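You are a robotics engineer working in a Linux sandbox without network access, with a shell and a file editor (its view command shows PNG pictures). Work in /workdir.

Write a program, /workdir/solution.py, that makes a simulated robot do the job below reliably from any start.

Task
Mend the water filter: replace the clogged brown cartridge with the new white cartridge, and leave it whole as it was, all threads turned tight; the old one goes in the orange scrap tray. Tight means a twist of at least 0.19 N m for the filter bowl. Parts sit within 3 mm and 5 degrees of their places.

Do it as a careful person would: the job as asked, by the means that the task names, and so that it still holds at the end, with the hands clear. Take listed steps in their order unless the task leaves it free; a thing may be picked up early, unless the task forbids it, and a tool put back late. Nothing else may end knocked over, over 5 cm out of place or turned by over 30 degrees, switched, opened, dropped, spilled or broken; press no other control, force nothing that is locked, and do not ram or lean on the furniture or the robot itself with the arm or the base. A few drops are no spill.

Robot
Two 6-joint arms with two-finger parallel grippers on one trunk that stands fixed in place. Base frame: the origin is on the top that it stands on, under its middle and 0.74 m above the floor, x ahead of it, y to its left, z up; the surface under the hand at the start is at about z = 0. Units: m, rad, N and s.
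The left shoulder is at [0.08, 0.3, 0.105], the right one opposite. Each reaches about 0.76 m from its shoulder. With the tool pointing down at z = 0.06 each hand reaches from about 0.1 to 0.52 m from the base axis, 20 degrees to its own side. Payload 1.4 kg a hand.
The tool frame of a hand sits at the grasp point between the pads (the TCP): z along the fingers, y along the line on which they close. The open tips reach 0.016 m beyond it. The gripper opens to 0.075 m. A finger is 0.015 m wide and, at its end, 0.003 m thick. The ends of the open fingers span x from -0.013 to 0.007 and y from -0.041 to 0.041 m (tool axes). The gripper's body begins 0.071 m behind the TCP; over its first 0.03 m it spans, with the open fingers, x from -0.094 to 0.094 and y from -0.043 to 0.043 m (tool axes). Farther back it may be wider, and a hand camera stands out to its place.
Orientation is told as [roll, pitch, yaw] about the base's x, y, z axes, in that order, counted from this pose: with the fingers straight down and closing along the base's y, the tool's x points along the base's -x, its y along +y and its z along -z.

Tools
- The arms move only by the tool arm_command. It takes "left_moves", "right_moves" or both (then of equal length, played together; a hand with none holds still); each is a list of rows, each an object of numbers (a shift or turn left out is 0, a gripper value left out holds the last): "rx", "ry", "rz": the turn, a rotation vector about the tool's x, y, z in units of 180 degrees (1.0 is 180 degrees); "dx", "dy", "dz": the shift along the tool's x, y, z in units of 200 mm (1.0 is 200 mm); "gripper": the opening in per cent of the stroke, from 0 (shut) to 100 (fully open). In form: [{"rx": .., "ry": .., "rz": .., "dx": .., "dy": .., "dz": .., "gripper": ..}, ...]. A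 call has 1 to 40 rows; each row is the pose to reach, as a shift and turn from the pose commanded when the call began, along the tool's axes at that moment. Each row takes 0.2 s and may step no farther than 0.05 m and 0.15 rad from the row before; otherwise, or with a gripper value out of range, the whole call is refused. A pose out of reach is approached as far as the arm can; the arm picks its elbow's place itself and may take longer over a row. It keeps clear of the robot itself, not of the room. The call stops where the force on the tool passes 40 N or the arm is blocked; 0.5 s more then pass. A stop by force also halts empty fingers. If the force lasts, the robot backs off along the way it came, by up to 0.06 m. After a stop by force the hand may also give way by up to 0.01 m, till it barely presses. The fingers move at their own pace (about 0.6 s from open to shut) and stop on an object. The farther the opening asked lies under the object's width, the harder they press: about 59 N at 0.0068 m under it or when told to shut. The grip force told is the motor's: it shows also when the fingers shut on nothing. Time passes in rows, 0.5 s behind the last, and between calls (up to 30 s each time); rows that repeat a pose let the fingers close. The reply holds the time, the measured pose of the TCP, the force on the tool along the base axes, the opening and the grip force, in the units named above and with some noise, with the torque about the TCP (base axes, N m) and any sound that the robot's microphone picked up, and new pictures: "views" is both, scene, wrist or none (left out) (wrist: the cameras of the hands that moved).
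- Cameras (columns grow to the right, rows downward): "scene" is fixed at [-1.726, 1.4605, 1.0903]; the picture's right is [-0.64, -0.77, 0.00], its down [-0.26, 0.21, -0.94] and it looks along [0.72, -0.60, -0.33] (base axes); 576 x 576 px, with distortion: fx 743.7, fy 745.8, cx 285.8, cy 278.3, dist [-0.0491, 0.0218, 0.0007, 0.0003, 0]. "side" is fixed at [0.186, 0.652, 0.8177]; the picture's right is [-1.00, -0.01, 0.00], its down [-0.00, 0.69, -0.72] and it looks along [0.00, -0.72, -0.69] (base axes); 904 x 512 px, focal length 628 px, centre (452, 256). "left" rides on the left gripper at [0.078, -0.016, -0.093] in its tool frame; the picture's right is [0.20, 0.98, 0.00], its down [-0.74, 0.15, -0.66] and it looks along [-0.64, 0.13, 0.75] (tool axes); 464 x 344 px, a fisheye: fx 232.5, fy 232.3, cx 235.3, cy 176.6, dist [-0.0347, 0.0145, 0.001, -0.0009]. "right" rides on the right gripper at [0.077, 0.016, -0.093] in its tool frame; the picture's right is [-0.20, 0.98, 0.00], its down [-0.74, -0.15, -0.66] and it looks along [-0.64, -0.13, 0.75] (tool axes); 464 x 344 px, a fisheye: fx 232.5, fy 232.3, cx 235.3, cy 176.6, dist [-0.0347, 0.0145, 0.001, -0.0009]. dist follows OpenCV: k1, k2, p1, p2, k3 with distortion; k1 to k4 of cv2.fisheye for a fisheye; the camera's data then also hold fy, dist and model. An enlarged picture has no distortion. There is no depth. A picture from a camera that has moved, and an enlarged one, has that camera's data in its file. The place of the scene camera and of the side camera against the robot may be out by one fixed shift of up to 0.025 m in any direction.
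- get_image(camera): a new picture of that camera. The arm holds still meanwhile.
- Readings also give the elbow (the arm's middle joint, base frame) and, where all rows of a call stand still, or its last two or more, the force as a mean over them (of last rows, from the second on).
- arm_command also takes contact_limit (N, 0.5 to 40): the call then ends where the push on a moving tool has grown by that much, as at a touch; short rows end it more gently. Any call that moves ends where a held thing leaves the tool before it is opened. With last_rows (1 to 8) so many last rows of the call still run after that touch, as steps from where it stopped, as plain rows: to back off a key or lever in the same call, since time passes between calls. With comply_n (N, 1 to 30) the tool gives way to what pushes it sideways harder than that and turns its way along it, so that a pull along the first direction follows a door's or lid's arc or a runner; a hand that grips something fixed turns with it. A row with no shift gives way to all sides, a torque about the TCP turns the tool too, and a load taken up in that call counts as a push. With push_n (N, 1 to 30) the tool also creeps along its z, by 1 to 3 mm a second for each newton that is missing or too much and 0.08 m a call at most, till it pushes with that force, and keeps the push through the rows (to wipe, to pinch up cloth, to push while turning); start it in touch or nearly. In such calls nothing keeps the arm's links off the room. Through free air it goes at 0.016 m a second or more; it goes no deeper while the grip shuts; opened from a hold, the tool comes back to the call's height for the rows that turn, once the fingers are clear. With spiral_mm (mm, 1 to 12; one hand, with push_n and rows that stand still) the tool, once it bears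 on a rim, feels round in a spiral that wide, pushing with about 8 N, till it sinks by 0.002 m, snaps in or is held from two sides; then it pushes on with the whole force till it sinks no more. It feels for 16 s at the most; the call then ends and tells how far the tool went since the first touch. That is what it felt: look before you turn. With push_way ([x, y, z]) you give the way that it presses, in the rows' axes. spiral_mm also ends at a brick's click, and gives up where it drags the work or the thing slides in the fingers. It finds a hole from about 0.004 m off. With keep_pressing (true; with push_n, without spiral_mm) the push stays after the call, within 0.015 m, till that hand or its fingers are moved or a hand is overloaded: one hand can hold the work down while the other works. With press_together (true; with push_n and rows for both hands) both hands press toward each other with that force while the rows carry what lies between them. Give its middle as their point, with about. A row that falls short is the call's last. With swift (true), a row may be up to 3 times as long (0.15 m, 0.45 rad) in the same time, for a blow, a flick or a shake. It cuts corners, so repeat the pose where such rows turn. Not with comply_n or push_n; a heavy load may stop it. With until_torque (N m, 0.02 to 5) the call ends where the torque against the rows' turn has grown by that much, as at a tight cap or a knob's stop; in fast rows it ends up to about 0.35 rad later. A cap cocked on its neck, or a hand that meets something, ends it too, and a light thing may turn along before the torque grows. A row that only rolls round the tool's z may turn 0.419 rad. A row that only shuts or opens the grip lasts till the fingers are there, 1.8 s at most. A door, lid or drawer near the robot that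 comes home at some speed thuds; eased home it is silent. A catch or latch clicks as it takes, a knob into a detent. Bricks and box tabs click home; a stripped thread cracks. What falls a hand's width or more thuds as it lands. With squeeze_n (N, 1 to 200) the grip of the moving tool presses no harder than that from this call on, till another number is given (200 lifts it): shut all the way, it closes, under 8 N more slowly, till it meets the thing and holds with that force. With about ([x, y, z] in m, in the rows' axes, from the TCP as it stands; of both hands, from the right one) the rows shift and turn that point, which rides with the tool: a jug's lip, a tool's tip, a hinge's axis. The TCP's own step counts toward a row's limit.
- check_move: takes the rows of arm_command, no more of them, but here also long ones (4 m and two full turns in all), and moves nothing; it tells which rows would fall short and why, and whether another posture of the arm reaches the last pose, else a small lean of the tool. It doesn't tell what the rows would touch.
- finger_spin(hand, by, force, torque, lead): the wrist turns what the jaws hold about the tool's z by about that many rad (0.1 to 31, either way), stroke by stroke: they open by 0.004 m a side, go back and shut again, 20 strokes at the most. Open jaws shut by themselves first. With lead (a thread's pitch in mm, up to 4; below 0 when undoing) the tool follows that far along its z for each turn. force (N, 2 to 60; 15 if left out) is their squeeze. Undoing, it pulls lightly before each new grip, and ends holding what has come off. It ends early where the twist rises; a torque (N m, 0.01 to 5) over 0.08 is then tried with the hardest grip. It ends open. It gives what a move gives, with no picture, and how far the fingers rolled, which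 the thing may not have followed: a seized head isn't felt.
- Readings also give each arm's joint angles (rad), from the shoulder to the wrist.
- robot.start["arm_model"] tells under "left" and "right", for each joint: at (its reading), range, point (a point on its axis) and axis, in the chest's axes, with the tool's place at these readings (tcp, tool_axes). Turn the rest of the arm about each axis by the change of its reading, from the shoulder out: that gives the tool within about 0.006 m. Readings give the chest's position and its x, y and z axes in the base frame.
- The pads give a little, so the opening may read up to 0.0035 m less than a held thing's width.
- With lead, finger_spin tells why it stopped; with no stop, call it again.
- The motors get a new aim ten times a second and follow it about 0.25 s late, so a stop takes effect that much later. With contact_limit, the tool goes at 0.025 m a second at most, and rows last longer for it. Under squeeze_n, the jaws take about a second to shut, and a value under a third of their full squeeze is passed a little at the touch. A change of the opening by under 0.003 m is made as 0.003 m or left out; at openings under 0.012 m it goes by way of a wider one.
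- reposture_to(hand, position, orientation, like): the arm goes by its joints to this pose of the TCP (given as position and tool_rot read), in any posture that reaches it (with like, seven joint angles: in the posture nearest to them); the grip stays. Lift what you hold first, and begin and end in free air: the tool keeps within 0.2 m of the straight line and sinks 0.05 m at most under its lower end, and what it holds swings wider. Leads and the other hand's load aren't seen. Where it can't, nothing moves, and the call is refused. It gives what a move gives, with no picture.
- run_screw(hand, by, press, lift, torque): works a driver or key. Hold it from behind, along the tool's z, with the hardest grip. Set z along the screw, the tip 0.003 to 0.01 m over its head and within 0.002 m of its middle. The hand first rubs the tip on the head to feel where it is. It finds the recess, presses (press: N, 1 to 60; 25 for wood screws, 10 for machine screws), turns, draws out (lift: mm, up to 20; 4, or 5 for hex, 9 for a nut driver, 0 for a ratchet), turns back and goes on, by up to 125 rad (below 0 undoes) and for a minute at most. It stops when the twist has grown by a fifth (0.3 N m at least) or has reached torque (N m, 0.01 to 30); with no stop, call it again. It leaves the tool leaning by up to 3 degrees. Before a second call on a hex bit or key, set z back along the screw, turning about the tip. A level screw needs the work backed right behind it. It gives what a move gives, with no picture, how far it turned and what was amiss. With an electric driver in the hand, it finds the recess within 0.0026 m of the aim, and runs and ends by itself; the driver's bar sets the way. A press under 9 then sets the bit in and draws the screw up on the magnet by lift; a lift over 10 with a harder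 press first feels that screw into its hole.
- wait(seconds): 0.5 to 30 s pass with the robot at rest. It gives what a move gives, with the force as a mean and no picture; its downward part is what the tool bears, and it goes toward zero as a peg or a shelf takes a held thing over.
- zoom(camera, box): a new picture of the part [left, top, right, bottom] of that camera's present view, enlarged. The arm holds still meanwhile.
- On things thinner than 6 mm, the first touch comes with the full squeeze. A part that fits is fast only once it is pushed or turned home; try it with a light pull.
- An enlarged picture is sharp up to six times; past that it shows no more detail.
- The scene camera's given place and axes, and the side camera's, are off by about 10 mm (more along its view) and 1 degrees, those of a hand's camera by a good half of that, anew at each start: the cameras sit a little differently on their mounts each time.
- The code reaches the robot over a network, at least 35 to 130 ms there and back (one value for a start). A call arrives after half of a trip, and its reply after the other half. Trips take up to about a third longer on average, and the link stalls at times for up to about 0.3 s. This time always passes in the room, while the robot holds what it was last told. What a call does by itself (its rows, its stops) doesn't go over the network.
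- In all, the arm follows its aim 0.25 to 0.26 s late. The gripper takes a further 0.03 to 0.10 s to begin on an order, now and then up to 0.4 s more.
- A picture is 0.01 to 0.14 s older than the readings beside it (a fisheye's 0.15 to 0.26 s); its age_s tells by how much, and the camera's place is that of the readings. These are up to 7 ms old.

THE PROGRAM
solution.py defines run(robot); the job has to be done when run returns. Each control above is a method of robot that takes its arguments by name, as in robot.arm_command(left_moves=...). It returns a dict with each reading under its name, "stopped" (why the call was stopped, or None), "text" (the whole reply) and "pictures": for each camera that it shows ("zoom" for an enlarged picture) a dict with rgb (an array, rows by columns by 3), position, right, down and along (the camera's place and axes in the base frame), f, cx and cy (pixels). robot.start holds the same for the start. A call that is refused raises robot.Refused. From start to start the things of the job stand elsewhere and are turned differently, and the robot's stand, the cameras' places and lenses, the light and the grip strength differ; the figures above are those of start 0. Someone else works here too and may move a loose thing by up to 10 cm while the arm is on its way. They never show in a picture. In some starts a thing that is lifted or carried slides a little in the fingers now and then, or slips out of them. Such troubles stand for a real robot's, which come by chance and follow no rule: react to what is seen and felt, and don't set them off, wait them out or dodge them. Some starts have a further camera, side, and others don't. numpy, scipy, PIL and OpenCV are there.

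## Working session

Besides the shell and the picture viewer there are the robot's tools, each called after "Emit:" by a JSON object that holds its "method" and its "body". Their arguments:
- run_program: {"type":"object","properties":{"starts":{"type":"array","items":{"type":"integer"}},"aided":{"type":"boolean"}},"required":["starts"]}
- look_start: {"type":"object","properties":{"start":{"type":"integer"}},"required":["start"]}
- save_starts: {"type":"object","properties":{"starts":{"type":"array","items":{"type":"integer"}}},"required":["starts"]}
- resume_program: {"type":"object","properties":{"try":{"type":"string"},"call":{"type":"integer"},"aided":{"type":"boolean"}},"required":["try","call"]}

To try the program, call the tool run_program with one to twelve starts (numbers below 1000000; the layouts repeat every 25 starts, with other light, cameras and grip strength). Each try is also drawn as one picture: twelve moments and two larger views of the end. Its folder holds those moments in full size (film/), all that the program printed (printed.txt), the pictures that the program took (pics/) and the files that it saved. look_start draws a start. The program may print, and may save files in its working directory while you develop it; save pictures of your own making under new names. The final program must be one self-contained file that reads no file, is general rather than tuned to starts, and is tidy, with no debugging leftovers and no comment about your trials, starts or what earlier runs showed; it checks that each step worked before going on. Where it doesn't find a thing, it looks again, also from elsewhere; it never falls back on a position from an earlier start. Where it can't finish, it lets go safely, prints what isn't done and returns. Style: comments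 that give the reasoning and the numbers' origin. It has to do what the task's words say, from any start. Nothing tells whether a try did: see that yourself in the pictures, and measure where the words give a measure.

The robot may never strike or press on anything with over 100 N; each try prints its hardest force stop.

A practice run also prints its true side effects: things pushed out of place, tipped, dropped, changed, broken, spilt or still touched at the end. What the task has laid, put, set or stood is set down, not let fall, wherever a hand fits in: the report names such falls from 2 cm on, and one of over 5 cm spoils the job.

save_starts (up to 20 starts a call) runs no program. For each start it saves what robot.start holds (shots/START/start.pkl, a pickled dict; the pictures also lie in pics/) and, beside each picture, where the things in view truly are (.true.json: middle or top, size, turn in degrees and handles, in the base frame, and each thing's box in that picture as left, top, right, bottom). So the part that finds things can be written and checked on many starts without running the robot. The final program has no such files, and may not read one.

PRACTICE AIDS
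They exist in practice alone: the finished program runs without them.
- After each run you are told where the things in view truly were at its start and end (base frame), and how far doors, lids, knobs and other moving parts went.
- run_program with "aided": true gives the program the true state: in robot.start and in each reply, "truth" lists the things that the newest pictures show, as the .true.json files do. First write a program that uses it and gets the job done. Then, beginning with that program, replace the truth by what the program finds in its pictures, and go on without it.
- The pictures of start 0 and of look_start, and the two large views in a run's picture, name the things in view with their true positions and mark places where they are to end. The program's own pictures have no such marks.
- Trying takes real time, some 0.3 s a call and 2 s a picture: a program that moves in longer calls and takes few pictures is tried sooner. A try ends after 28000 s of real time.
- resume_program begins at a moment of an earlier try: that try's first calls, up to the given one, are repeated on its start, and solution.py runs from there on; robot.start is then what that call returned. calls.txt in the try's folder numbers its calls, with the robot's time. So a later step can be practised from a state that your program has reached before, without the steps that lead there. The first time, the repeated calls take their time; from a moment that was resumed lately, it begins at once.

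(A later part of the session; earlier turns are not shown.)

```bash
cd /workdir; cat src/p3.py src/p4.py
```

```text
# ------------------------------------------------------------------ shapes

class Shape:
    """The outline of a thing about its own z axis.

    Drums and open tubes (radius, bottom, top) hide what is behind them. Rings (radius, z), the
    two flanks of walls (radius, bottom, top) and straight lines (from, to) show as edges. So do
    the sides (from, to, height) of a plate: by their foot if they face the eye, else by their top.
    """

    def __init__(self, drums=(), rings=(), walls=(), lines=(), tubes=(), sides=()):
        self.drums, self.rings, self.walls = list(drums), list(rings), list(walls)
        self.lines, self.tubes, self.sides = list(lines), list(tubes), list(sides)

    def __add__(self, other):
        return Shape(**{kind: items + vars(other)[kind] for kind, items in vars(self).items()})

    def raised(self, by):
        drums, walls, tubes = ([(r, a + by, b + by) for r, a, b in items] for items in (self.drums, self.walls, self.tubes))
        return Shape(drums, [(r, z + by) for r, z in self.rings], walls, self.lines, tubes, self.sides)

    def edges(self, eye, step):
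        """Points about step apart on the edges that show from eye, and the edges' directions there."""
        points, tangents, lines = [], [], list(self.lines)
        for radius, z in self.rings:
            ring = circle(radius, z, int(2 * np.pi * radius / step) + 6)
            points.append(ring)
            tangents.append(np.cross(UP, ring) / radius)
        for radius, bottom, top in self.walls:
            flank = np.arccos(min(radius / norm(eye[:2]), 1))
            for side in radius * heading(bearing(eye) + np.array([flank, -flank])):
                lines.append((side + bottom * UP, side + top * UP))
        for a, b, height in self.sides:
            lines.append(np.array([a, b]) + height * UP * (np.cross(b - a, UP) @ (eye - a) < 0))
        for a, b in lines:
            n = int(norm(b - a) / step) + 1
            points.append(a + np.outer((np.arange(n) + 0.5) / n, b - a))
            tangents.append(np.tile((b - a) / norm(b - a), (n, 1)))
        points, tangents = np.vstack(points), np.vstack(tangents)
        shown = ~self.hides(points, eye)
        return points[shown], tangents[shown]

    def hides(self, points, eye):
        way, hidden = eye - points + 1e-9, np.zeros(len(points), bool)
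        a, b, c = ((u[:, :2] * v[:, :2]).sum(1) for u, v in ((way, way), (points, way), (points, points)))
        for k, (radius, bottom, top) in enumerate(self.drums + self.tubes):  # shrunk a little, not to hide its own edges
            root = np.sqrt(np.maximum(b * b - a * (c - (radius - 2e-4)**2), 0))
            near, far = (-root - b) / a, (root - b) / a
            caps = np.sort([(bottom + 1e-4 - points[:, 2]) / way[:, 2], (top - 1e-4 - points[:, 2]) / way[:, 2]], 0).clip(0, 1)
            through = (k >= len(self.drums)) & (near < caps[0]) & (caps[1] < far)
            hidden |= (np.minimum(far, caps[1]) > np.maximum(near, caps[0])) & ~through
        return hidden


def drum(radius, bottom, top):
    return Shape([(radius, bottom, top)], [(radius, bottom), (radius, top)], [(radius, bottom, top)])


def polygon(corners, closed=True):
    corners = np.array(corners, float)
    return Shape(lines=list(zip(corners, np.roll(corners, -1, 0)))[:None if closed else -1])


def rectangle(half_x, half_y, z):
    return np.array([[half_x, half_y, z], [-half_x, half_y, z], [-half_x, -half_y, z], [half_x, -half_y, z]])


# The right hand at full opening (x, y, z in mm, tool axes; the left is its mirror image), measured
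# from its camera's pictures: the finger edges that always show, and the corners of a finger and the palm.
FINGER_EDGES = np.array([
    [(5, 37.7, 16), (-3, 37.3, 14.5)], [(5, -38.3, 15.6), (-3, -37.6, 14.3)],
    [(-5.1, 36.9, 13), (-44.9, 39, -36.1)], [(-5, -37.2, 13), (-45.1, -38.1, -36)],
    [(5.9, 40.3, 15), (8.2, 43.9, -11.9)], [(6.2, -40.7, 15), (8, -43.5, -12)],
    [(7.5, 45, -14), (-4.9, 68, -41.5)], [(7.3, -44.9, -14), (-3, -69.7, -40.7)]]) / 1000
FINGER_CORNERS = np.array([(7, 36.5, 17), (-4, 36.5, 16), (7, 42, 17), (-57, 37.5, -48), (15, 37.5, -66),
                           (-4, 71, -41), (-12, 74, -50), (8, 62, -70), (-60, 58, -70)]) / 1000
PALM_CORNERS = np.array(list(itertools.product((-96, 8), (-62, 62), (-68, -110)))) / 1000


# ------------------------------------------------------------------- views

Sight = namedtuple("Sight", "pose match length")  # match: the share of the edges, that long in all, that fit


def evidence(*sights):
    """The length of edge that fits beyond chance, which gives a match of 0.45. Rival readings of a picture go by it."""
    return sum((sight.match - 0.45) * sight.length for sight in sights)


class View:
    """A hand camera's picture, placed by the arm's readings and the camera's measured mount."""

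    def __init__(self, arm, picture):
        self.arm, self.rgb = arm, picture["rgb"]
        self.tool = compose(camera_pose(picture), inverse(arm.given_camera))
        self.eye, self.axes = compose(self.tool, arm.camera)
        self.focal = np.array([picture["f"], picture.get("fy", picture["f"])])
        self.centre, self.lens = np.array([picture["cx"], picture["cy"]]), np.r_[1, picture["dist"][:4]]
        finger = FINGER_CORNERS - [0, (FULL_OPENING - arm.gap) / 2, 0]
        self.hand = [ConvexHull(corners).equations for corners in (finger, finger * [1, -1, 1], PALM_CORNERS)]
        self.screens = []  # (shape, pose) of whatever else stands in the way
        # Logarithms make edges and colours the same in light and shade. Colour edges count double.
        logs = np.log(self.rgb.astype(np.float32) + 25)
        self.soft = cv2.GaussianBlur(2 * logs - logs.mean(2, keepdims=True), (0, 0), 0.8)

    def project(self, X):
        local = (X - self.eye) @ self.axes
        off = norm(local[..., :2], axis=-1) + 1e-12
        angle = np.arctan2(off, local[..., 2])
        bent = angle * np.polyval(self.lens[::-1], np.minimum(angle**2, 2.5))
        return local[..., :2] * (bent / off)[..., None] * self.focal + self.centre

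    def shows(self, X):
        """Which points are inside the picture, whose corners past 1.09 rad are black, and not hidden."""
        pixels = self.project(X)
        shown = ((pixels > 4) & (pixels < np.array(self.rgb.shape[1::-1]) - 5)).all(-1)
        shown &= norm((pixels - self.centre) / self.focal, axis=-1) < 1.07
        eye, local = ((Y - self.tool[0]) @ self.tool[1] for Y in (self.eye, X))
        for faces in self.hand:  # with a margin, or its strong edges would be taken for a faint one beside them
            rate = (local - eye) @ faces[:, :3].T
            crossing = (0.0015 - faces[:, :3] @ eye - faces[:, 3]) / (rate + 1e-12)
            shown &= np.where(rate < 0, crossing, 0).max(-1) > np.where(rate < 0, np.inf, crossing).min(-1)
        for shape, (p, R) in self.screens:
            shown &= ~shape.hides((X - p) @ R, (self.eye - p) @ R)
        return shown

    def outline(self, shape, pose, pivot, step):
        """The shape's edges in the picture: pixels, normals, weights, and how they answer to its motion."""
        p, R = pose
        points, tangents = shape.edges((self.eye - p) @ R, step)
        X = p + points @ R.T
        shown = self.shows(X)
        X, tangents = X[shown], tangents[shown] @ R.T
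        pixels = self.project(X)
        slopes = np.stack([(self.project(X + 1e-4 * axis) - pixels) / 1e-4 for axis in LEVEL], 2)
        along = np.einsum("nij,nj->ni", slopes, tangents)
        normals = along[:, ::-1] * [1, -1] / norm(along, axis=1)[:, None]
        across = np.einsum("ni,nij->nj", normals, slopes)
        weights = norm(along, axis=1) / norm(across, axis=1)  # an edge seen end-on counts for little
        return pixels, normals, weights, np.hstack([across, np.cross(X - p - R @ pivot, across)])

    def contrast(self, pixels, normals, reach):
        """Edge strength across each point, out to reach pixels either way."""
        lines = pixels[:, None] + np.arange(-reach - 1, reach + 2)[:, None] * normals[:, None]
        total = 0
        for aside in (-2.5, -0.8, 0.8, 2.5):  # averaging along the edge mutes grain and speckle
            at = (lines + aside * (normals[:, ::-1] * [1, -1])[:, None]).astype(np.float32)
            total = total + cv2.remap(self.soft, at, None, cv2.INTER_LINEAR, borderMode=cv2.BORDER_REPLICATE)
        return norm(total[:, 2:] - total[:, :-2], axis=2) / 8

    def fit(self, shape, pose, spread, pivot=np.zeros(3), step=0.003):
        """Lays the shape on the picture's edges.

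        The columns of spread are the likely errors of pose: a shift of pivot and a turn about it.
        """
        rng, moved, size = np.random.default_rng(0), np.zeros(spread.shape[1]), spread.shape[1]
        for stage, scale in enumerate((1, 0.3, 0, 0, 0, 0)):
            pixels, normals, weights, slopes = self.outline(shape, pose, pivot, step if scale else step / 2)
            if len(pixels) < 15:
                return Sight(pose, 0.0, 0.0)
            slopes, each = slopes @ spread, np.arange(len(pixels))
            if scale:  # a random search over the whole spread, on edges that are blurred less and less
                scatter = scale * np.sqrt((slopes**2).sum(1).mean())
                reach = int(3.2 * scatter) + 5
                edges = self.contrast(pixels, normals, reach)
                edges /= edges + 0.05
                trials = rng.normal(size=(4000, size)) * scale
                for turn in range(7):
                    blur = max(1, scatter / 6 * 0.6**turn)
                    ridge = cv2.GaussianBlur(edges, (0, 1), blur) - cv2.GaussianBlur(edges, (0, 1), 3 * blur + 2)
                    ridge = np.pad(ridge / (ridge.std() + 1e-9), ((0, 0), (1, 1)))
                    at = np.rint(trials @ slopes.T).astype(int).clip(-reach - 1, reach + 1) + reach + 1
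                    score = ridge[each, at] @ weights / weights.sum() - 0.015 * ((trials + moved)**2).sum(1)
                    best = trials[np.argsort(-score)[:40]]
                    jitter = rng.normal(size=(1000, size)) * rng.uniform(0.08, 0.4, (1000, 1)) * scale * 0.65**turn
                    trials = np.vstack([best, np.repeat(best, 25, 0) + jitter])
                change = best[0]
            else:  # then least squares on the nearest edge, with strays weighted down
                reach = max(3, 7 - stage)
                edges, steps = self.contrast(pixels, normals, reach), np.arange(-reach, reach + 1)
                k = np.argmax(edges * np.exp(-0.5 * (steps / reach)**2), 1).clip(1, 2 * reach - 1)
                before, peak, after = (edges[each, k + d] for d in (-1, 0, 1))
                found = (peak >= np.maximum(before, after)) * weights * peak**2 / (peak**2 + 0.03**2)
                offsets = steps[k] + (0.5 * (before - after) / np.minimum(before - 2 * peak + after, -1e-6)).clip(-1, 1)
                change = np.zeros(size)
                for _ in range(5):
                    weighted = slopes.T * found / (1 + (offsets - slopes @ change)**2)**2 / 4
                    change = np.linalg.solve(weighted @ slopes + np.eye(size), weighted @ offsets - moved)
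            moved, motion = moved + change, spread @ change
            R = rot(motion[3:]) @ pose[1]
            pose = pose[0] + motion[:3] + (pose[1] - R) @ pivot, R
        match = found @ (abs(offsets - slopes @ change) < 1.2) / weights.sum()
        return Sight(pose, float(match), float(weights.sum() * step / 2))


def likely(shift, turn, axes=LEVEL):
    """A spread for View.fit from standard errors along and about the given axes."""
    return np.kron(np.eye(2), axes) * np.r_[np.broadcast_to(shift, 3), np.broadcast_to(turn, 3)]


def first_sight(view, thing):
    """Fits a thing near its noted place. The readings lean by 2 to 6 degrees about the hand."""
    hand = compose(inverse(thing.pose), view.tool)[0]
    return view.fit(thing.shape(), thing.pose, likely([0.012, 0.012, 0.007], [0.06, 0.06, 0.04]), hand)


def measure_mount(arm, picture):
    """The camera sits about 5 mm and 0.6 degrees off its given place; its own fingers show which way."""
    view = View(arm, picture)
    view.hand = []
    fingers = Shape(lines=FINGER_EDGES * arm.mirror)
    seen = view.fit(fingers, view.tool, likely(0.005, 0.01), arm.camera[0], 0.002)
    if seen.match > 0.75:
        arm.camera = compose(inverse(seen.pose), (view.eye, view.axes))


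# ------------------------------------------------------------------ things
# Sizes are measured from pictures. A thing's z starts at its underside.
# Each thing has a shape for View.fit, a pattern of (colour, points, weight) for scan,
# and a body for the arms to keep clear of.

Part = namedtuple("Part", "name radius height colour")
BASE = Part("base", 0.04, 0.042, "blue")
BROWN = Part("brown cartridge", 0.026, 0.025, "orange")
WHITE = Part("white cartridge", 0.026, 0.025, "white")
LOWER_MESH = Part("lower mesh", 0.0275, 0.01, "grey")
RESIN = Part("resin cartridge", 0.026, 0.025, "orange")
UPPER_MESH = Part("upper mesh", 0.0275, 0.01, "grey")
CARBON = Part("carbon cartridge", 0.026, 0.025, "grey")
STRAINER = Part("strainer", 0.0275, 0.0105, "green")
BOWL = Part("bowl", 0.034, 0.1455, "blue")
UPPER_PARTS = [RESIN, UPPER_MESH, CARBON, STRAINER]
CLOGGED = [BASE, BROWN, LOWER_MESH, *UPPER_PARTS, BOWL]
MENDED = [BASE, WHITE, LOWER_MESH, *UPPER_PARTS, BOWL]

SPIGOT = 0.007  # its height; it is 0.016 wide, with a 0.002 chamfer
BOWL_SEAT = 0.0345  # the tight bowl's rim over the table
BOWL_CAP = 0.1275  # the cap's top over the rim; the eight-sided knob stands on it
KNOB = 0.034  # across its flats
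PITCH, THREAD = 0.002, 0.006  # the thread's pitch and length


def outline_of(part):
    if part is BASE:
        neck = Shape([(0.029, 0.032, 0.04)], [(0.0293, 0.04)])
        plate = Shape(sides=[(a, b, 0.006) for a, b in polygon(rectangle(0.084, 0.0525, 0)).lines])
        return plate + drum(0.04, 0.006, 0.032) + neck
    if part is BOWL:  # clear between its blue collar and cap
        return Shape([(0.0335, 0, 0.012), (0.034, 0.1228, BOWL_CAP - 0.002), (0.017, BOWL_CAP, part.height)],
                     [(0.0306, 0.0117), (0.034, 0.1228), (0.0315, BOWL_CAP), (0.0176, part.height)],
                     [(0.0333, 0.012, 0.1228), (0.0176, BOWL_CAP, part.height)])
    return drum(part.radius, 0, part.height)


def border(half_x, half_y, z):
    corners = rectangle(half_x, half_y, z)
    return np.linspace(corners, np.roll(corners, -1, 0), 4, endpoint=False).reshape(-1, 3)


class Pile:
    """Parts that stand on one another: on the base, on the table or in a hand."""
    step = 0.003
    loose = THREAD  # how far a bowl on the base still has to be screwed down

    def __init__(self, parts, pose=None):
        self.parts, self.pose = list(parts), pose

    name = property(lambda self: "filter" if BASE in self.parts else self.parts[0].name)
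    least_match = property(lambda self: 0.4 if BASE in self.parts else 0.5)  # the base's edges are blue on blue
    turns = property(lambda self: np.arange(0, 180 if BASE in self.parts else 1, 15) * DEG)
    reach = property(lambda self: 0.085 if BASE in self.parts else max(part.radius for part in self.parts))
    top = property(lambda self: self.level(self.parts[-1]) + self.parts[-1].height)
    pivot = property(lambda self: self.top / 2 * UP)

    def level(self, part):
        if part is BOWL:
            return BOWL_SEAT + self.loose if BASE in self.parts else 0.0
        return sum(below.height for below in self.parts[:self.parts.index(part)])

    def foot_of(self, part):
        return self.pose[0] + self.level(part) * UP

    def shape(self):
        shape = sum((outline_of(part).raised(self.level(part)) for part in self.parts), Shape())
        if self.parts == [WHITE]:  # the shade round its foot makes it look this wide
            shape = drum(0.0265, 0, WHITE.height)
        if BOWL not in self.parts:
            return shape + Shape([(0.008, 0, 0.006)], [(0.004, SPIGOT)], [(0.008, 0, 0.005)]).raised(self.top)
        if BASE not in self.parts:
            return shape + Shape(rings=[(0.0335, 0)], walls=[(0.0335, 0, 0.012)])
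        inside = Shape([(0.0275, BASE.height, 0.147)])  # seen through the bowl, its edges are too faint
        return outline_of(BASE) + outline_of(BOWL).raised(self.level(BOWL)) + inside

    def screen(self):
        """What the pile hides when it is held. The bowl is clear but for its collar and its cap."""
        if BOWL in self.parts:
            return Shape([(0.035, 0.12, BOWL_CAP)], tubes=[(0.0345, -0.001, 0.013), (0.0295, -0.001, 0.013)])
        return Shape([(self.reach, 0, self.top)])

    def pattern(self):
        lid = self.parts[-1]
        top = circle(0.024, self.top - 0.02) if lid is BOWL else circle(0.017, self.top)
        if BASE in self.parts:
            return [(lid.colour, top, 0.4), ("blue", circle(0.032, 0.03), 0.2),
                    ("wood", border(0.07, 0.04, 0.006), -0.2), ("wood", border(0.1, 0.068, 0), 0.2)]
        return [(lid.colour, top, 0.6), ("wood", circle(self.reach + 0.017, min(self.top / 2, 0.012), 16), 0.4)]

    def body(self):
        centre = self.pose[0]
        pieces = [post(centre, 0.034, self.top - 0.018), post(centre, 0.018, self.top)] if BOWL in self.parts else [
            post(centre, 0.028, self.top), post(centre, 0.008, self.top + SPIGOT)]
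        if BASE in self.parts:  # with its two pipe stubs and its plate
            pieces += [post(centre, 0.04, 0.034), block(self.pose, 0.067, 0.012, 0.032),
                       block(self.pose, 0.084, 0.0525, 0.008)]
        return lambda X: np.minimum.reduce([piece(X) for piece in pieces])

    def balls(self):
        """The pile as an arm's load."""
        levels = np.linspace(0.005, self.top - 0.003, int(self.top / 0.035) + 2)
        centres = np.vstack([circle(self.reach - 0.006, z, 8) for z in levels])
        return np.c_[self.pose[0] + centres @ self.pose[1].T, np.full(len(centres), 0.009)]


def wall_behind(base, leaflet):
    """The base is bolted square to the table, 0.45 from its edge on the leaflet's side; there the wall rises."""
    back = base[1][:, 1] * np.sign((leaflet[0] - base[0]) @ base[1][:, 1])
    return lambda X: 0.45 - (X - base[0]) @ back


class Tray:
    name, parts, pose, step, least_match = "scrap tray", (), None, 0.003, 0.7
    turns, reach, floor, top = np.arange(0, 180, 10) * DEG, 0.08, 0.004, 0.028
    pivot = top * UP

    def shape(self):
        return polygon(rectangle(0.065, 0.055, self.top))

    def pattern(self):
        inside = np.vstack([border(0.056, 0.046, self.top), circle(0.025, self.top, 6)])
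        return [("orange", inside, 0.6), ("orange", border(0.076, 0.066, self.top), -0.4)]

    def body(self):
        return block(self.pose, 0.065, 0.055, self.top)


class Leaflet:
    """The instructions, a leaning board that is only in the way."""
    name, pose, step, least_match = "leaflet", None, 0.008, 0.75
    turns, pivot, reach = np.arange(0, 360, 8) * DEG, 0.1 * UP, 0.09
    corners = np.array([[-0.21, 0.028, 0.265], [-0.21, -0.097, 0], [0.21, -0.097, 0], [0.21, 0.028, 0.265]])

    def shape(self):
        return polygon(self.corners, closed=False)  # its top edge is lost against the wall

    def pattern(self):
        sides = np.linspace(self.corners[1:3], self.corners[::3], 9)[1:8:2] * [0.9, 1, 1]
        face = np.linspace(sides[:, 0], sides[:, 1], 9).reshape(-1, 3).round(4)
        around = np.vstack([np.linspace([-0.2, -0.115, 0], [0.2, -0.115, 0], 9), rectangle(0.235, 0.015, 0) - [0, 0.085, 0]])
        return [("print", face, 0.6), ("wood", around, 0.4)]

    def body(self):
        """A wedge, grown by 0.015 since it is only seen from afar."""
        front = np.array([0, -0.265, 0.125]) / 0.293
        back = np.array([0, 0.265, 0.069]) / 0.274
        faces = [(front, 0.088), (back, 0.094), ((1, 0, 0), 0.21), ((-1, 0, 0), 0.21), (UP, 0.265), ((0, -1, 0), 0.097)]
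        return convex(self.pose, [(normal, offset + 0.015) for normal, offset in faces])
```

```bash
cd /workdir; cat src/p5.py src/p6.py
```

```text
# ------------------------------------------------------------------ search

CELL = 0.007
GRID = np.stack(np.meshgrid(np.arange(-0.35, 0.85, CELL), np.arange(-0.9, 0.9, CELL), [0.0], indexing="ij"), -1)[:, :, 0]


def ramp(x, no, yes):
    return np.clip(2 * (x - no) / (yes - no) - 1, -1, 1)


def tints(view):
    """Brightness, blueness and redness. Shade and grain move bare wood along the first two only."""
    red, green, blue = np.log(cv2.GaussianBlur(view.rgb, (0, 0), 1).astype(np.float32) + 10).transpose(2, 0, 1)
    return green, blue - red, red + blue / 2 - 1.5 * green


def learn_table(arm, views):
    """Each camera has its own cast, so colours count from that of the table between the arms' feet."""
    patch = GRID[(abs(GRID[..., 0] - 0.13) < 0.1) & (abs(GRID[..., 1]) < 0.25)]
    samples = []
    for view in views:
        column, row = np.rint(view.project(patch[view.shows(patch)])).astype(int).T
        samples.append(np.stack(tints(view), -1)[row, column])
    arm.table_tint = np.median(np.vstack(samples), 0)


def colours(view):
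    """How well each pixel fits each colour, from -1 to 1. The limits lie midway between measured values."""
    light, blueness, redness = tints(view)
    blueness, redness = blueness - view.arm.table_tint[1], redness - view.arm.table_tint[2]
    neutral = np.minimum(ramp(blueness, 0.15, 0.35), ramp(blueness, 0.85, 0.65))
    pale = np.minimum(neutral, ramp(light, 4.5, 5.0))
    ink = cv2.blur(cv2.morphologyEx(light, cv2.MORPH_BLACKHAT, np.ones((13, 13))).clip(0, 0.5), (17, 17))
    return {"wood": np.minimum.reduce([ramp(blueness, 0.35, 0.15), ramp(redness, 0.14, 0.06), ramp(light, 3.8, 4.3)]),
            "grey": neutral, "white": pale, "blue": ramp(blueness, 0.5, 0.9), "green": ramp(redness, -0.15, -0.35),
            "orange": ramp(redness, 0.04, 0.14),
            "print": np.minimum(ramp(ink, 0.02, 0.07), cv2.blur(cv2.dilate(pale, np.ones((9, 9))), (9, 9)))}


def scan(view, pattern, turns):
    """How well a pattern of (colour, points, weight) fits the view at each turn and each cell of the table."""
    fits, layers = colours(view), {}
    score = np.zeros((len(turns),) + GRID.shape[:2], np.float32)
    for colour, points, weight in pattern:
        for z in np.unique(points[:, 2]):
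            if z not in layers:
                layers[z] = view.project(GRID + z * UP).astype(np.float32), view.shows(GRID.reshape(-1, 3) + z * UP)
            layer = cv2.remap(fits[colour], layers[z][0], None, cv2.INTER_LINEAR) * layers[z][1].reshape(GRID.shape[:2])
            for k, turn in enumerate(turns):
                for shift in np.rint(points[points[:, 2] == z] @ yawed(turn).T / CELL).astype(int):
                    score[k] += np.roll(layer, -shift[:2], (0, 1)) * (weight / len(points))
    return score


def bare_table(views):
    """Places on the table as (x, y, how far bare wood reaches round them). The nearer views count for more."""
    wood = [scan(view, [("wood", np.zeros((1, 3)), 1)], np.zeros(1))[0] for view in views]
    weights = [view.shows(GRID.reshape(-1, 3)).reshape(GRID.shape[:2]) / norm(GRID - view.eye, axis=-1)**4
               for view in views]
    bare = cv2.blur(np.sum(np.multiply(wood, weights), 0) / (np.sum(weights, 0) + 1e-6), (3, 3)) > 0.3
    widths = CELL * cv2.distanceTransform(bare.astype(np.uint8), cv2.DIST_L2, 5)
    return (GRID + widths[..., None] * UP)[::4, ::4].reshape(-1, 3)


def peaks(score, turns, count):
    score = score.copy()
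    for _ in range(count):
        k, i, j = np.unravel_index(score.argmax(), score.shape)
        yield float(score[k, i, j]), (GRID[i, j], yawed(turns[k]))
        score[:, max(i - 4, 0):i + 5, max(j - 4, 0):j + 5] = -1


def levelled(view, pose):
    """Where a thing stands, given that it is upright: its seeming lean is the camera's own."""
    level = rot(swing(pose[1][:, 2], UP))
    return (view.eye + level @ (pose[0] - view.eye)) * [1, 1, 0], level @ pose[1]


def search(view, thing, cells=True):
    """The best sight of a thing on these cells of the table, if there is any, with a weight."""
    score = np.where(cells, scan(view, thing.pattern(), thing.turns), -1)
    found, shape = [], thing.shape()
    for colour_fit, pose in peaks(score, thing.turns, 2):
        if colour_fit < 0.35:
            break
        # The colours fix the thing's place in the picture. A camera that leans or sits
        # otherwise than it is read moves it along the line of sight.
        ray = pose[0] + thing.pivot - view.eye
        slide = ray / min(ray[2], -0.2 * norm(ray))
        spread = np.hstack([0.04 * np.vstack([np.outer(slide, np.cross(LEVEL, ray)[:, 2]), LEVEL]),
                            0.007 * np.r_[slide, 0, 0, 0][:, None],
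                            likely([2.2 * thing.step, 2.2 * thing.step, 0.002], [0.005, 0.005, 0.06])])
        sight = view.fit(shape, pose, spread, thing.pivot, thing.step)
        if sight.match > thing.least_match:
            found.append((colour_fit * sight.match**2 * sight.length / norm(ray), sight))
    return sorted(found, key=lambda pair: -pair[0])[:1]


def place_in(views, thing, cells=True):
    """The place on which most of the views agree, or None. Single views are up to 0.04 out."""
    found = [(weight, levelled(view, sight.pose)) for view in views for weight, sight in search(view, thing, cells)]
    if not found:
        return None
    weights, places = np.array([w for w, _ in found]), np.array([pose[0] for _, pose in found])
    yaws = np.array([bearing(pose[1][:, 0]) for _, pose in found])
    near = cdist(places, places) < 0.07
    weights = weights * near[np.argmax(near @ weights)]
    fold = 1 if thing.turns[-1] > np.pi else 2  # most things look the same after half a turn
    return weights @ places / weights.sum(), yawed(np.angle(weights @ np.exp(1j * fold * yaws)) / fold)


# ---------------------------------------------------------------- planning

# A hold: how high over the underside of what is lifted the fingers pinch it, and how far they tilt.
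Hold = namedtuple("Hold", "height tilt")
PINCH = np.array([0.0015, 0, 0.01])  # the point between the pads that goes on a part's axis, 0.007 from the tips
AMPLE, ENOUGH = 0.035, 0.01  # clearances
# The soft wrist bears a hard pull or push only if that goes through its pitch axis,
# which lies 0.24 behind the tips and 0.044 aside.
STRAIGHT = 10 * DEG
PRESS = Hold(0.008, STRAIGHT)  # the hold on the mesh, with the tips just off the cartridge under it
FROM_BELOW = Hold(0.021, STRAIGHT)  # the hold on the brown cartridge, counted from its spigot's tip
UPSIDE_DOWN = (BROWN.height + SPIGOT) * UP, np.diag([1.0, -1.0, -1.0])
HANDS = "the two hands"  # where the brown cartridge and its mesh go to be parted


def grasp(hold, yaw):
    """The tool's pose from the middle of the underside of what it holds."""
    R = leaning(yaw, hold.tilt)
    return hold.height * UP - R @ PINCH, R


def holds(parts):
    """Ways to take these parts, the best first. A tilt lets the camera see under them."""
    if parts[0] is BOWL:  # as low as it goes with the cap and the knob 0.011 from the palm
        return [Hold(height, tilt * DEG) for height, tilt in ((0.075, 30), (0.07, 37), (0.065, 45), (0.058, 52), (0.047, 60))]
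    if parts[-1] is LOWER_MESH:
        height, tilts = Pile(parts).level(LOWER_MESH) + PRESS.height, (10, 25, 36)
    elif len(parts) > 1:  # the pads bear on the wider mesh over the lowest cartridge
        height, tilts = Pile(parts).level(RESIN if RESIN in parts else parts[0]) + 0.016, (30, 15, 42, 0)
    else:
        height, tilts = 0.012, (25, 10, 0, 36, -15)
    return [Hold(height, tilt * DEG) for tilt in tilts]


def stand_off(parts, hold):
    """How far the hand draws back until its tips are 0.025 over the parts or beside them."""
    return min(0.06 / max(np.sin(hold.tilt), 0.01), (Pile(parts).top - hold.height + 0.039) / np.cos(hold.tilt))


def lift_of(parts, pile):
    """How far parts rise to come clear of a pile: the bowl has to pass the strainer's spigot at 0.155."""
    return 0.14 if parts[0] is BOWL and isinstance(pile, Pile) and BASE in pile.parts else 0.045


def openings(arm, target, bottom, hold, back, lift):
    """The yaws round a place, 9 degrees apart, and how clear the hand is at each as it comes, lifts and goes."""
    turns = np.arange(-126, 127, 9) * DEG
    p, R = grasp(hold, arm.azimuth(bottom) + turns)
    p = bottom + np.stack([p, backed((p, R), back / 2)[0], backed((p, R), back)[0], p + lift / 2 * UP, p + lift * UP])
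    R = np.broadcast_to(R, p.shape + (3,))
    clear = np.minimum(arm.clearance(p, R, target, FULL_OPENING).min(0), AMPLE) - 0.002 * abs(turns)
    for failed in arm.failed:  # what went wrong is tried again only if nothing else is left
        unlike = norm((arm.joints((p, R)) - failed) * LEVER, axis=-1).min(0)
        clear -= (0.002 + 0.9 * np.maximum(clear - 1.3 * ENOUGH, 0)) * np.exp(-(unlike / 0.07)**2)
    return arm.azimuth(bottom) + turns, clear


def access(arm, target, bottom, parts, hold):
    """The clearance and the yaw with which an arm can best take or leave parts whose underside is at bottom."""
    yaws, clear = openings(arm, target, bottom, hold, stand_off(parts, hold), lift_of(parts, target))
    return clear.max(), yaws[clear.argmax()]


def seat_on(target, parts):
    """Where the underside of parts comes to lie on a pile or in the tray."""
    height = target.floor if isinstance(target, Tray) else Pile(target.parts + parts).level(parts[0])
    return target.pose[0] + height * UP


def ratchet(arms, pile):
    """The arm, hold and yaws for the widest clear strokes on the knob, in whole flats of 45 degrees."""
    choices = []
    for arm, tilt in itertools.product(arms, (36, 42, 30, 48, 55)):
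        hold = Hold(BOWL_CAP + 0.012, tilt * DEG)
        yaws, clear = openings(arm, pile, pile.pose[0] + (BOWL_SEAT + 0.003) * UP, hold, 0.06, 0.015)
        for flats in (1, 2, 3):
            for first in range(len(yaws) - 5 * flats):
                least = clear[first:first + 5 * flats + 1].min()
                choices.append((least + 0.012 * flats * (least > 2 * ENOUGH), arm, hold, yaws[first], flats * 45 * DEG))
    score, *choice = max(choices, key=lambda c: c[0])
    if score < 0:
        raise Trouble("neither hand can turn the knob")
    return choice


def meeting(arm):
    """The place and the yaw at which an arm best holds its load level for the other to pull at it."""
    grid = np.array(list(itertools.product(np.arange(0.12, 0.3, 0.04), (0, -0.05, 0.05), (0.25, 0.3, 0.35), (0, -20, 20))))
    yaws = bearing(arm.other.foot - arm.foot) + grid[:, 3] * DEG
    clear = AMPLE * 2
    for hand, yaw in ((arm, yaws), (arm.other, yaws + np.pi)):
        for back in (0.02, 0.07, 0.12):
            pose = grid[:, :3] - back * heading(yaw), leaning(yaw, 90 * DEG + STRAIGHT)
            clear = np.minimum(clear, hand.clearance(*pose, HANDS, FULL_OPENING))
    k = np.argmax(clear - 0.02 * norm(grid[:, :3] - [0.18, 0, 0.28], axis=1) - 1e-4 * abs(grid[:, 3]))
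    return grid[k, :3], yaws[k]
```

```bash
cd /workdir; cat src/p7.py
```

```text
# ----------------------------------------------------------------- the job

class Moved(Trouble):
    """A thing isn't where the plan had it, so the plan is made anew."""


SQUEEZE = 30  # N, for carrying and for the knob, round which the fingers then slip before 1.1 N m
# Over the thread's last 30 degrees the twist rises to about 0.33 N m, then the bowl meets its seat.
# 0.19 N m is asked, and the arm's friction adds up to 0.15 to the reading.
TIGHT = 0.42

MAX_STEPS = 80  # the job takes 17 to 21 if all goes well
MAX_FAILURES, MAX_REPLANS = 5, 8  # in a row

# Where each hand looks from: (turn of the arm toward the middle, roll of the hand, reach).
FIRST_LOOKS = [(0, 100), (55, 100), (55, -100), (0, -100), (-55, -100), (-55, 100)]
FURTHER_LOOKS = [(-28, 70, 0.32), (28, 70, 0.32), (80, 40), (80, -100), (28, -70, 0.32), (-28, -70, 0.32), (-70, 0)]


class Job:
    """Keeps track of where every part is, and picks each step from that. So a failed step can be taken up again."""

    def __init__(self, robot):
        self.robot, self.room = robot, fixtures()
        self.arms = [Arm(robot, side, self.room) for side in ("left", "right")]
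        self.arms[0].other, self.arms[1].other = self.arms[::-1]
        self.filter, self.tray, self.leaflet = Pile(CLOGGED), Tray(), Leaflet()
        self.piles = [self.filter, Pile([WHITE])]  # all that stands; a held pile is with its arm
        self.filter.loose, self.screwed = 0.0, True
        self.places = None  # where the table is bare
        self.room_to_press = 1.8 * ENOUGH  # with less, the white cartridge is moved into the open first
        self.astray, self.vanished = set(), []  # things that have to be looked for, and parts that weren't found
        self.replans = self.failures = 0  # how often the present step has been planned anew, and has failed
        self.drift = np.zeros(3)  # how far the readings stray from the true arc in a stroke on the knob

    # ------------------------------------------------------------ seeing

    def place(self, thing, pose):
        thing.pose = pose
        self.room[thing] = thing.body()
        self.astray.discard(thing)

    def forget(self, pile):
        self.piles.remove(pile)
        self.astray.discard(pile)
        del self.room[pile]

    def mislay(self, pile, over):
        """Notes that a pile has fallen from about that point."""
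        self.piles.append(pile)
        self.place(pile, (over * [1, 1, 0], LEVEL))
        self.astray.add(pile)

    def pile_of(self, part):
        return next((pile for pile in self.piles if part in pile.parts), None)

    def look(self, arm, at=None):
        picture = self.robot.get_image(camera=arm.side)["pictures"][arm.side]
        if arm.camera is arm.given_camera:
            measure_mount(arm, picture)
        view = View(arm, picture)
        arm.pose = view.tool
        view.screens = [(pile.shape(), pile.pose) for pile in self.piles if at and pile not in {at} | self.astray]
        return view

    def survey(self):
        """Lifts both hands over everything, measures the cameras' mounts and finds the things."""
        for arm in self.arms:
            measure_mount(arm, self.robot.start["pictures"][arm.side])
        if play({arm: rise(arm) for arm in self.arms}):
            raise Trouble("a hand was stopped as it rose")
        feet = np.array([arm.foot[:2] for arm in self.arms])
        self.room["unseen"] = lambda X: np.maximum(X[..., 2] - 0.27, 0.2 - norm(X[..., None, :2] - feet, axis=-1).min(-1))
        views, missing = [], [self.leaflet, self.tray, *self.piles]
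        for looks in (FIRST_LOOKS, FURTHER_LOOKS):
            for arm in self.arms:
                views += self.tour(arm, looks)
                learn_table(arm, [view for view in views if view.arm is arm])
            for thing in missing:
                thing.pose = place_in(views, thing)
            missing = [thing for thing in missing if not thing.pose]
            if not missing:
                break
        if missing or any(arm.camera is arm.given_camera for arm in self.arms):
            raise Trouble(f"the {missing[0].name} wasn't found" if missing else "a camera doesn't show its fingers")
        del self.room["unseen"]
        self.room["wall"] = wall_behind(self.filter.pose, self.leaflet.pose)
        self.places = bare_table(views)
        for thing in (self.leaflet, self.tray, *self.piles):
            self.place(thing, thing.pose)

    def tour(self, arm, looks):
        for look in looks:
            try:
                arm.travel(arm.look_pose(*look))
            except Blocked:
                continue
            yield self.look(arm)
        self.rest(arm)

    def seek(self, thing):
        """Looks from high up, with each hand that is free to roll, for a thing that has been moved or has fallen."""
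        cells = norm(GRID - thing.pose[0], axis=-1) < 0.4
        for known in (self.tray, *self.piles):
            if known not in self.astray:
                cells &= known.body()(GRID + 0.01 * UP) > 0.018
        for looks, arm in itertools.product((FIRST_LOOKS, FURTHER_LOOKS), self.arms):
            if arm.held and arm.held.parts != [LOWER_MESH]:
                continue
            if not arm.other.held:
                self.rest(arm.other)
            views = list(self.tour(arm, looks))
            if thing.parts == UPPER_PARTS and place_in(views, Pile(UPPER_PARTS[:2]), cells):  # the fall parted them
                self.mislay(Pile(thing.parts[2:]), thing.pose[0])
                del thing.parts[2:]
            pose = place_in(views, thing, cells)
            if pose:
                return self.place(thing, pose)
        if thing.parts != [BROWN]:
            raise Trouble(f"the {thing.name} is nowhere to be seen")
        # Its colour hides it in the tray. Wherever it is, the filter can be mended without it.
        self.forget(thing)
        self.vanished += thing.parts

    def find(self, arm, thing, leeway=0.025):
        """The first close look at a thing: its pose as this arm's readings have it here.

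        The plan holds if the thing is within the leeway. That grows with each new plan,
        since the two arms may disagree for good, by up to 0.05.
        """
        view = self.look(arm, thing)
        if arm.held:
            self.measure_load(view)
        sight = first_sight(view, thing)
        if sight.match < thing.least_match:
            found = search(view, thing, norm(GRID - thing.pose[0], axis=-1) < 0.16)
            if not found and thing is self.filter:  # it is bolted down, so it takes another view
                raise Trouble("the filter can't be made out")
            if not found:
                self.astray.add(thing)
                raise Moved(f"the {thing.name} isn't in sight")
            sight = found[0][1]
        planned = thing.pose[0]
        self.place(thing, levelled(view, sight.pose))
        if norm(thing.pose[0] - planned) > leeway + 0.01 * self.replans:
            raise Moved(f"the {thing.name} stands {norm(thing.pose[0] - planned):.3f} m from where it was seen")
        return sight.pose

    def follow(self, view, thing, seen):
        """A thing's pose after a short move, in which the readings drift by a few mm."""
        for scale in (1, 3):
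            sight = view.fit(thing.shape(), seen, scale * likely(0.003, 0.012), thing.pivot)
            if sight.match > thing.least_match - 0.07:
                return sight.pose
        raise Moved(f"the {thing.name} was lost from sight")

    def measure_load(self, view, needed=True):
        """Updates how the load sits in the hand, as it may slide. The pads keep it in the middle and square."""
        held = view.arm.held
        pinch = (PINCH - held.pose[0]) @ held.pose[1]

        def fit(parts, slid, spread, swivel):
            up = held.level(parts[0]) - slid
            return view.fit(Pile(parts).shape(), compose(view.tool, raised(held.pose, up)),
                            likely([spread, 0.0007, spread], [0.015, swivel, 0.015], view.tool[1]), pinch - up * UP)

        near, wider = fit(held.parts, 0, 0.0015, 0.02), fit(held.parts, 0, 0.006, 0.12)
        guesses = [(wider if wider.match > near.match + 0.06 else near, held.parts, 0)]
        if guesses[0][0].match < 0.6:  # a true fit mostly gives more, a false one under 0.45
            for slid in np.arange(0.012, held.top - pinch[2], 0.011):
                guesses.append((fit(held.parts, slid, 0.006, 0.2), held.parts, slid))
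                if held.parts == UPPER_PARTS and slid > 0.02:  # the pads have left the mesh, so the resin may be gone
                    guesses.append((fit(UPPER_PARTS[2:], slid, 0.006, 0.2), UPPER_PARTS[2:], slid))
        sight, parts, _ = max(guesses, key=lambda guess: guess[0].match - 0.1 * (guess[2] > 0))
        if sight.match < 0.48:
            if needed:
                raise Trouble(f"the {held.name} can't be made out in the hand")
            return
        fallen = held.parts[:-len(parts)]
        held.parts, held.pose = list(parts), compose(inverse(view.tool), sight.pose)
        view.screens.append((held.screen(), sight.pose))
        if fallen:
            self.mislay(Pile(fallen), sight.pose[0])
            raise Moved(f"the {fallen[0].name} has slipped out")

    # ---------------------------------------------------------- deciding

    def next_parts(self):
        """What to take next, or None when all is in place."""
        old, new, mesh = self.pile_of(BROWN), self.pile_of(WHITE), self.pile_of(LOWER_MESH)
        first = next((part for part in (BOWL, RESIN) if old and part in old.parts), None)
        if not first and mesh is not new:
            room = max(self.prospect(arm, [LOWER_MESH], PRESS) for arm in self.pressers())
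            first = WHITE if room < self.room_to_press else None  # to where the mesh can be pressed on
        first = first or (BROWN if old else LOWER_MESH if mesh is not new else self.wanted())
        return first and self.pile_of(first).parts[self.pile_of(first).parts.index(first):]

    def wanted(self):
        return next((part for part in MENDED if part not in self.filter.parts), None)

    def pressers(self):
        """The arms that had best press the mesh on: they get at it, and the other can scrap what hangs on it."""
        pile = self.pile_of(LOWER_MESH)
        parts = [part for part in pile.parts if part in (BROWN, LOWER_MESH)]
        able = [arm for arm in self.arms if BROWN not in parts or self.prospect(arm.other, [BROWN], FROM_BELOW) > ENOUGH]
        near = [arm for arm in able if access(arm, pile, pile.foot_of(parts[0]), parts, holds(parts)[0])[0] > ENOUGH]
        return near or able or self.arms

    def destination(self, parts):
        """Where parts belong just now; None means anywhere on the table."""
        if BROWN in parts:
            return self.tray if len(parts) == 1 else HANDS if len(parts) == 2 else None
        if parts == [LOWER_MESH]:
            return self.pile_of(WHITE)
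        return self.filter if parts[0] is self.wanted() and parts != [WHITE] and BROWN not in self.filter.parts else None

    def prospect(self, arm, parts, hold):
        """The clearance with which an arm with this hold can bring parts to where they belong."""
        target = self.destination(parts)
        if hold.tilt != STRAIGHT and (target is HANDS or parts == [LOWER_MESH]):
            return -1.0
        if target is HANDS:
            return min(self.prospect(arm.other, [BROWN], FROM_BELOW), self.prospect(arm, [LOWER_MESH], PRESS))
        return access(arm, target, seat_on(target, parts), parts, hold)[0] if target else AMPLE

    def free_place(self, arm, parts, hold):
        """A place on the table for parts, out of the way, from which they can go on. Returns it with a yaw."""
        places = self.places * [1, 1, 0]
        bodies = [body for key, body in self.room.items() if key != "table"] + [hand.base for hand in self.arms]
        space = np.min([self.places[:, 2]] + [body(places + 0.005 * UP) for body in bodies], 0)
        # The hands come at each thing from their arms' side.
        lanes = [rod(hand.foot, thing.pose[0], 0)(places) for hand in self.arms for thing in (self.tray, *self.piles)]
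        merit = 2 * space.clip(0, 0.08) + np.min(lanes, 0).clip(0, 0.15) - 0.1 * norm(places - [0.25, 0, 0], axis=1)
        merit += space.clip(0.08, 0.12)
        usable = (space > Pile(parts).reach + 0.022) & (norm(places - arm.foot, axis=1) < 0.6)
        if parts == [WHITE]:  # it stays there to have the mesh pressed on
            onward = [(hand, WHITE.height, [LOWER_MESH], PRESS) for hand in self.pressers()]
        else:
            onward = [(hand, 0, parts, way) for hand in self.arms for way in holds(parts)
                      if self.destination(parts) and self.prospect(hand, parts, way) > ENOUGH]
        choices = [(-1, None, None)]
        for place in places[usable][np.argsort(-merit[usable])]:
            clear, yaw = access(arm, "place", place, parts, hold)
            if onward and clear > max(choices)[0]:
                clear = min(clear, max(access(hand, "place", place + z * UP, *how)[0] for hand, z, *how in onward))
            if clear > max(choices)[0]:
                choices.append((clear, place, yaw))
            if clear > AMPLE - 0.005:
                break
        clear, place, yaw = choices[-1]
        if clear < ENOUGH / 2:
            raise Trouble(f"there is no free place for the {parts[0].name}")
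        return place, yaw

    def step(self):
        """Does the next thing. Returns True once the filter is whole and tight."""
        loaded = sorted((arm for arm in self.arms if arm.held), key=lambda arm: BROWN not in arm.held.parts)
        if loaded:
            return self.deliver(loaded[0])
        parts = self.next_parts()
        if not parts:
            self.tighten()
            return True
        return self.unscrew() if self.screwed else self.fetch(parts)

    def fetch(self, parts):
        """Takes parts with an arm that can also deliver them, or else with one that can bring them nearer."""
        pile, choices = self.pile_of(parts[0]), []
        for arm in self.arms:
            for rank, hold in enumerate(holds(parts)):
                clear, yaw = access(arm, pile, pile.foot_of(parts[0]), parts, hold)
                if clear > -ENOUGH / 2:
                    both = min(clear, self.prospect(arm, parts, hold))
                    choices.append(((both > ENOUGH, (both if both > ENOUGH else clear) - 0.002 * rank), arm, hold, yaw))
        if not choices:
            raise Trouble(f"neither hand gets at the {parts[0].name}")
        self.take(pile, parts, *max(choices, key=lambda choice: choice[0])[1:])

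    def deliver(self, arm):
        parts, hold = arm.held.parts, arm.hold
        target = self.destination(parts)
        regrip = (self.failures > 1 or arm.slide() > 0.015) and target is not self.tray
        if not target or regrip or self.prospect(arm, parts, hold) < ENOUGH / 2:
            return self.set_aside(arm)
        if target is HANDS:
            return self.pull_apart(arm)
        yaw = access(arm, target, seat_on(target, parts), parts, hold)[1]
        return self.scrap(arm, yaw) if target is self.tray else self.stack(arm, target, yaw)
```

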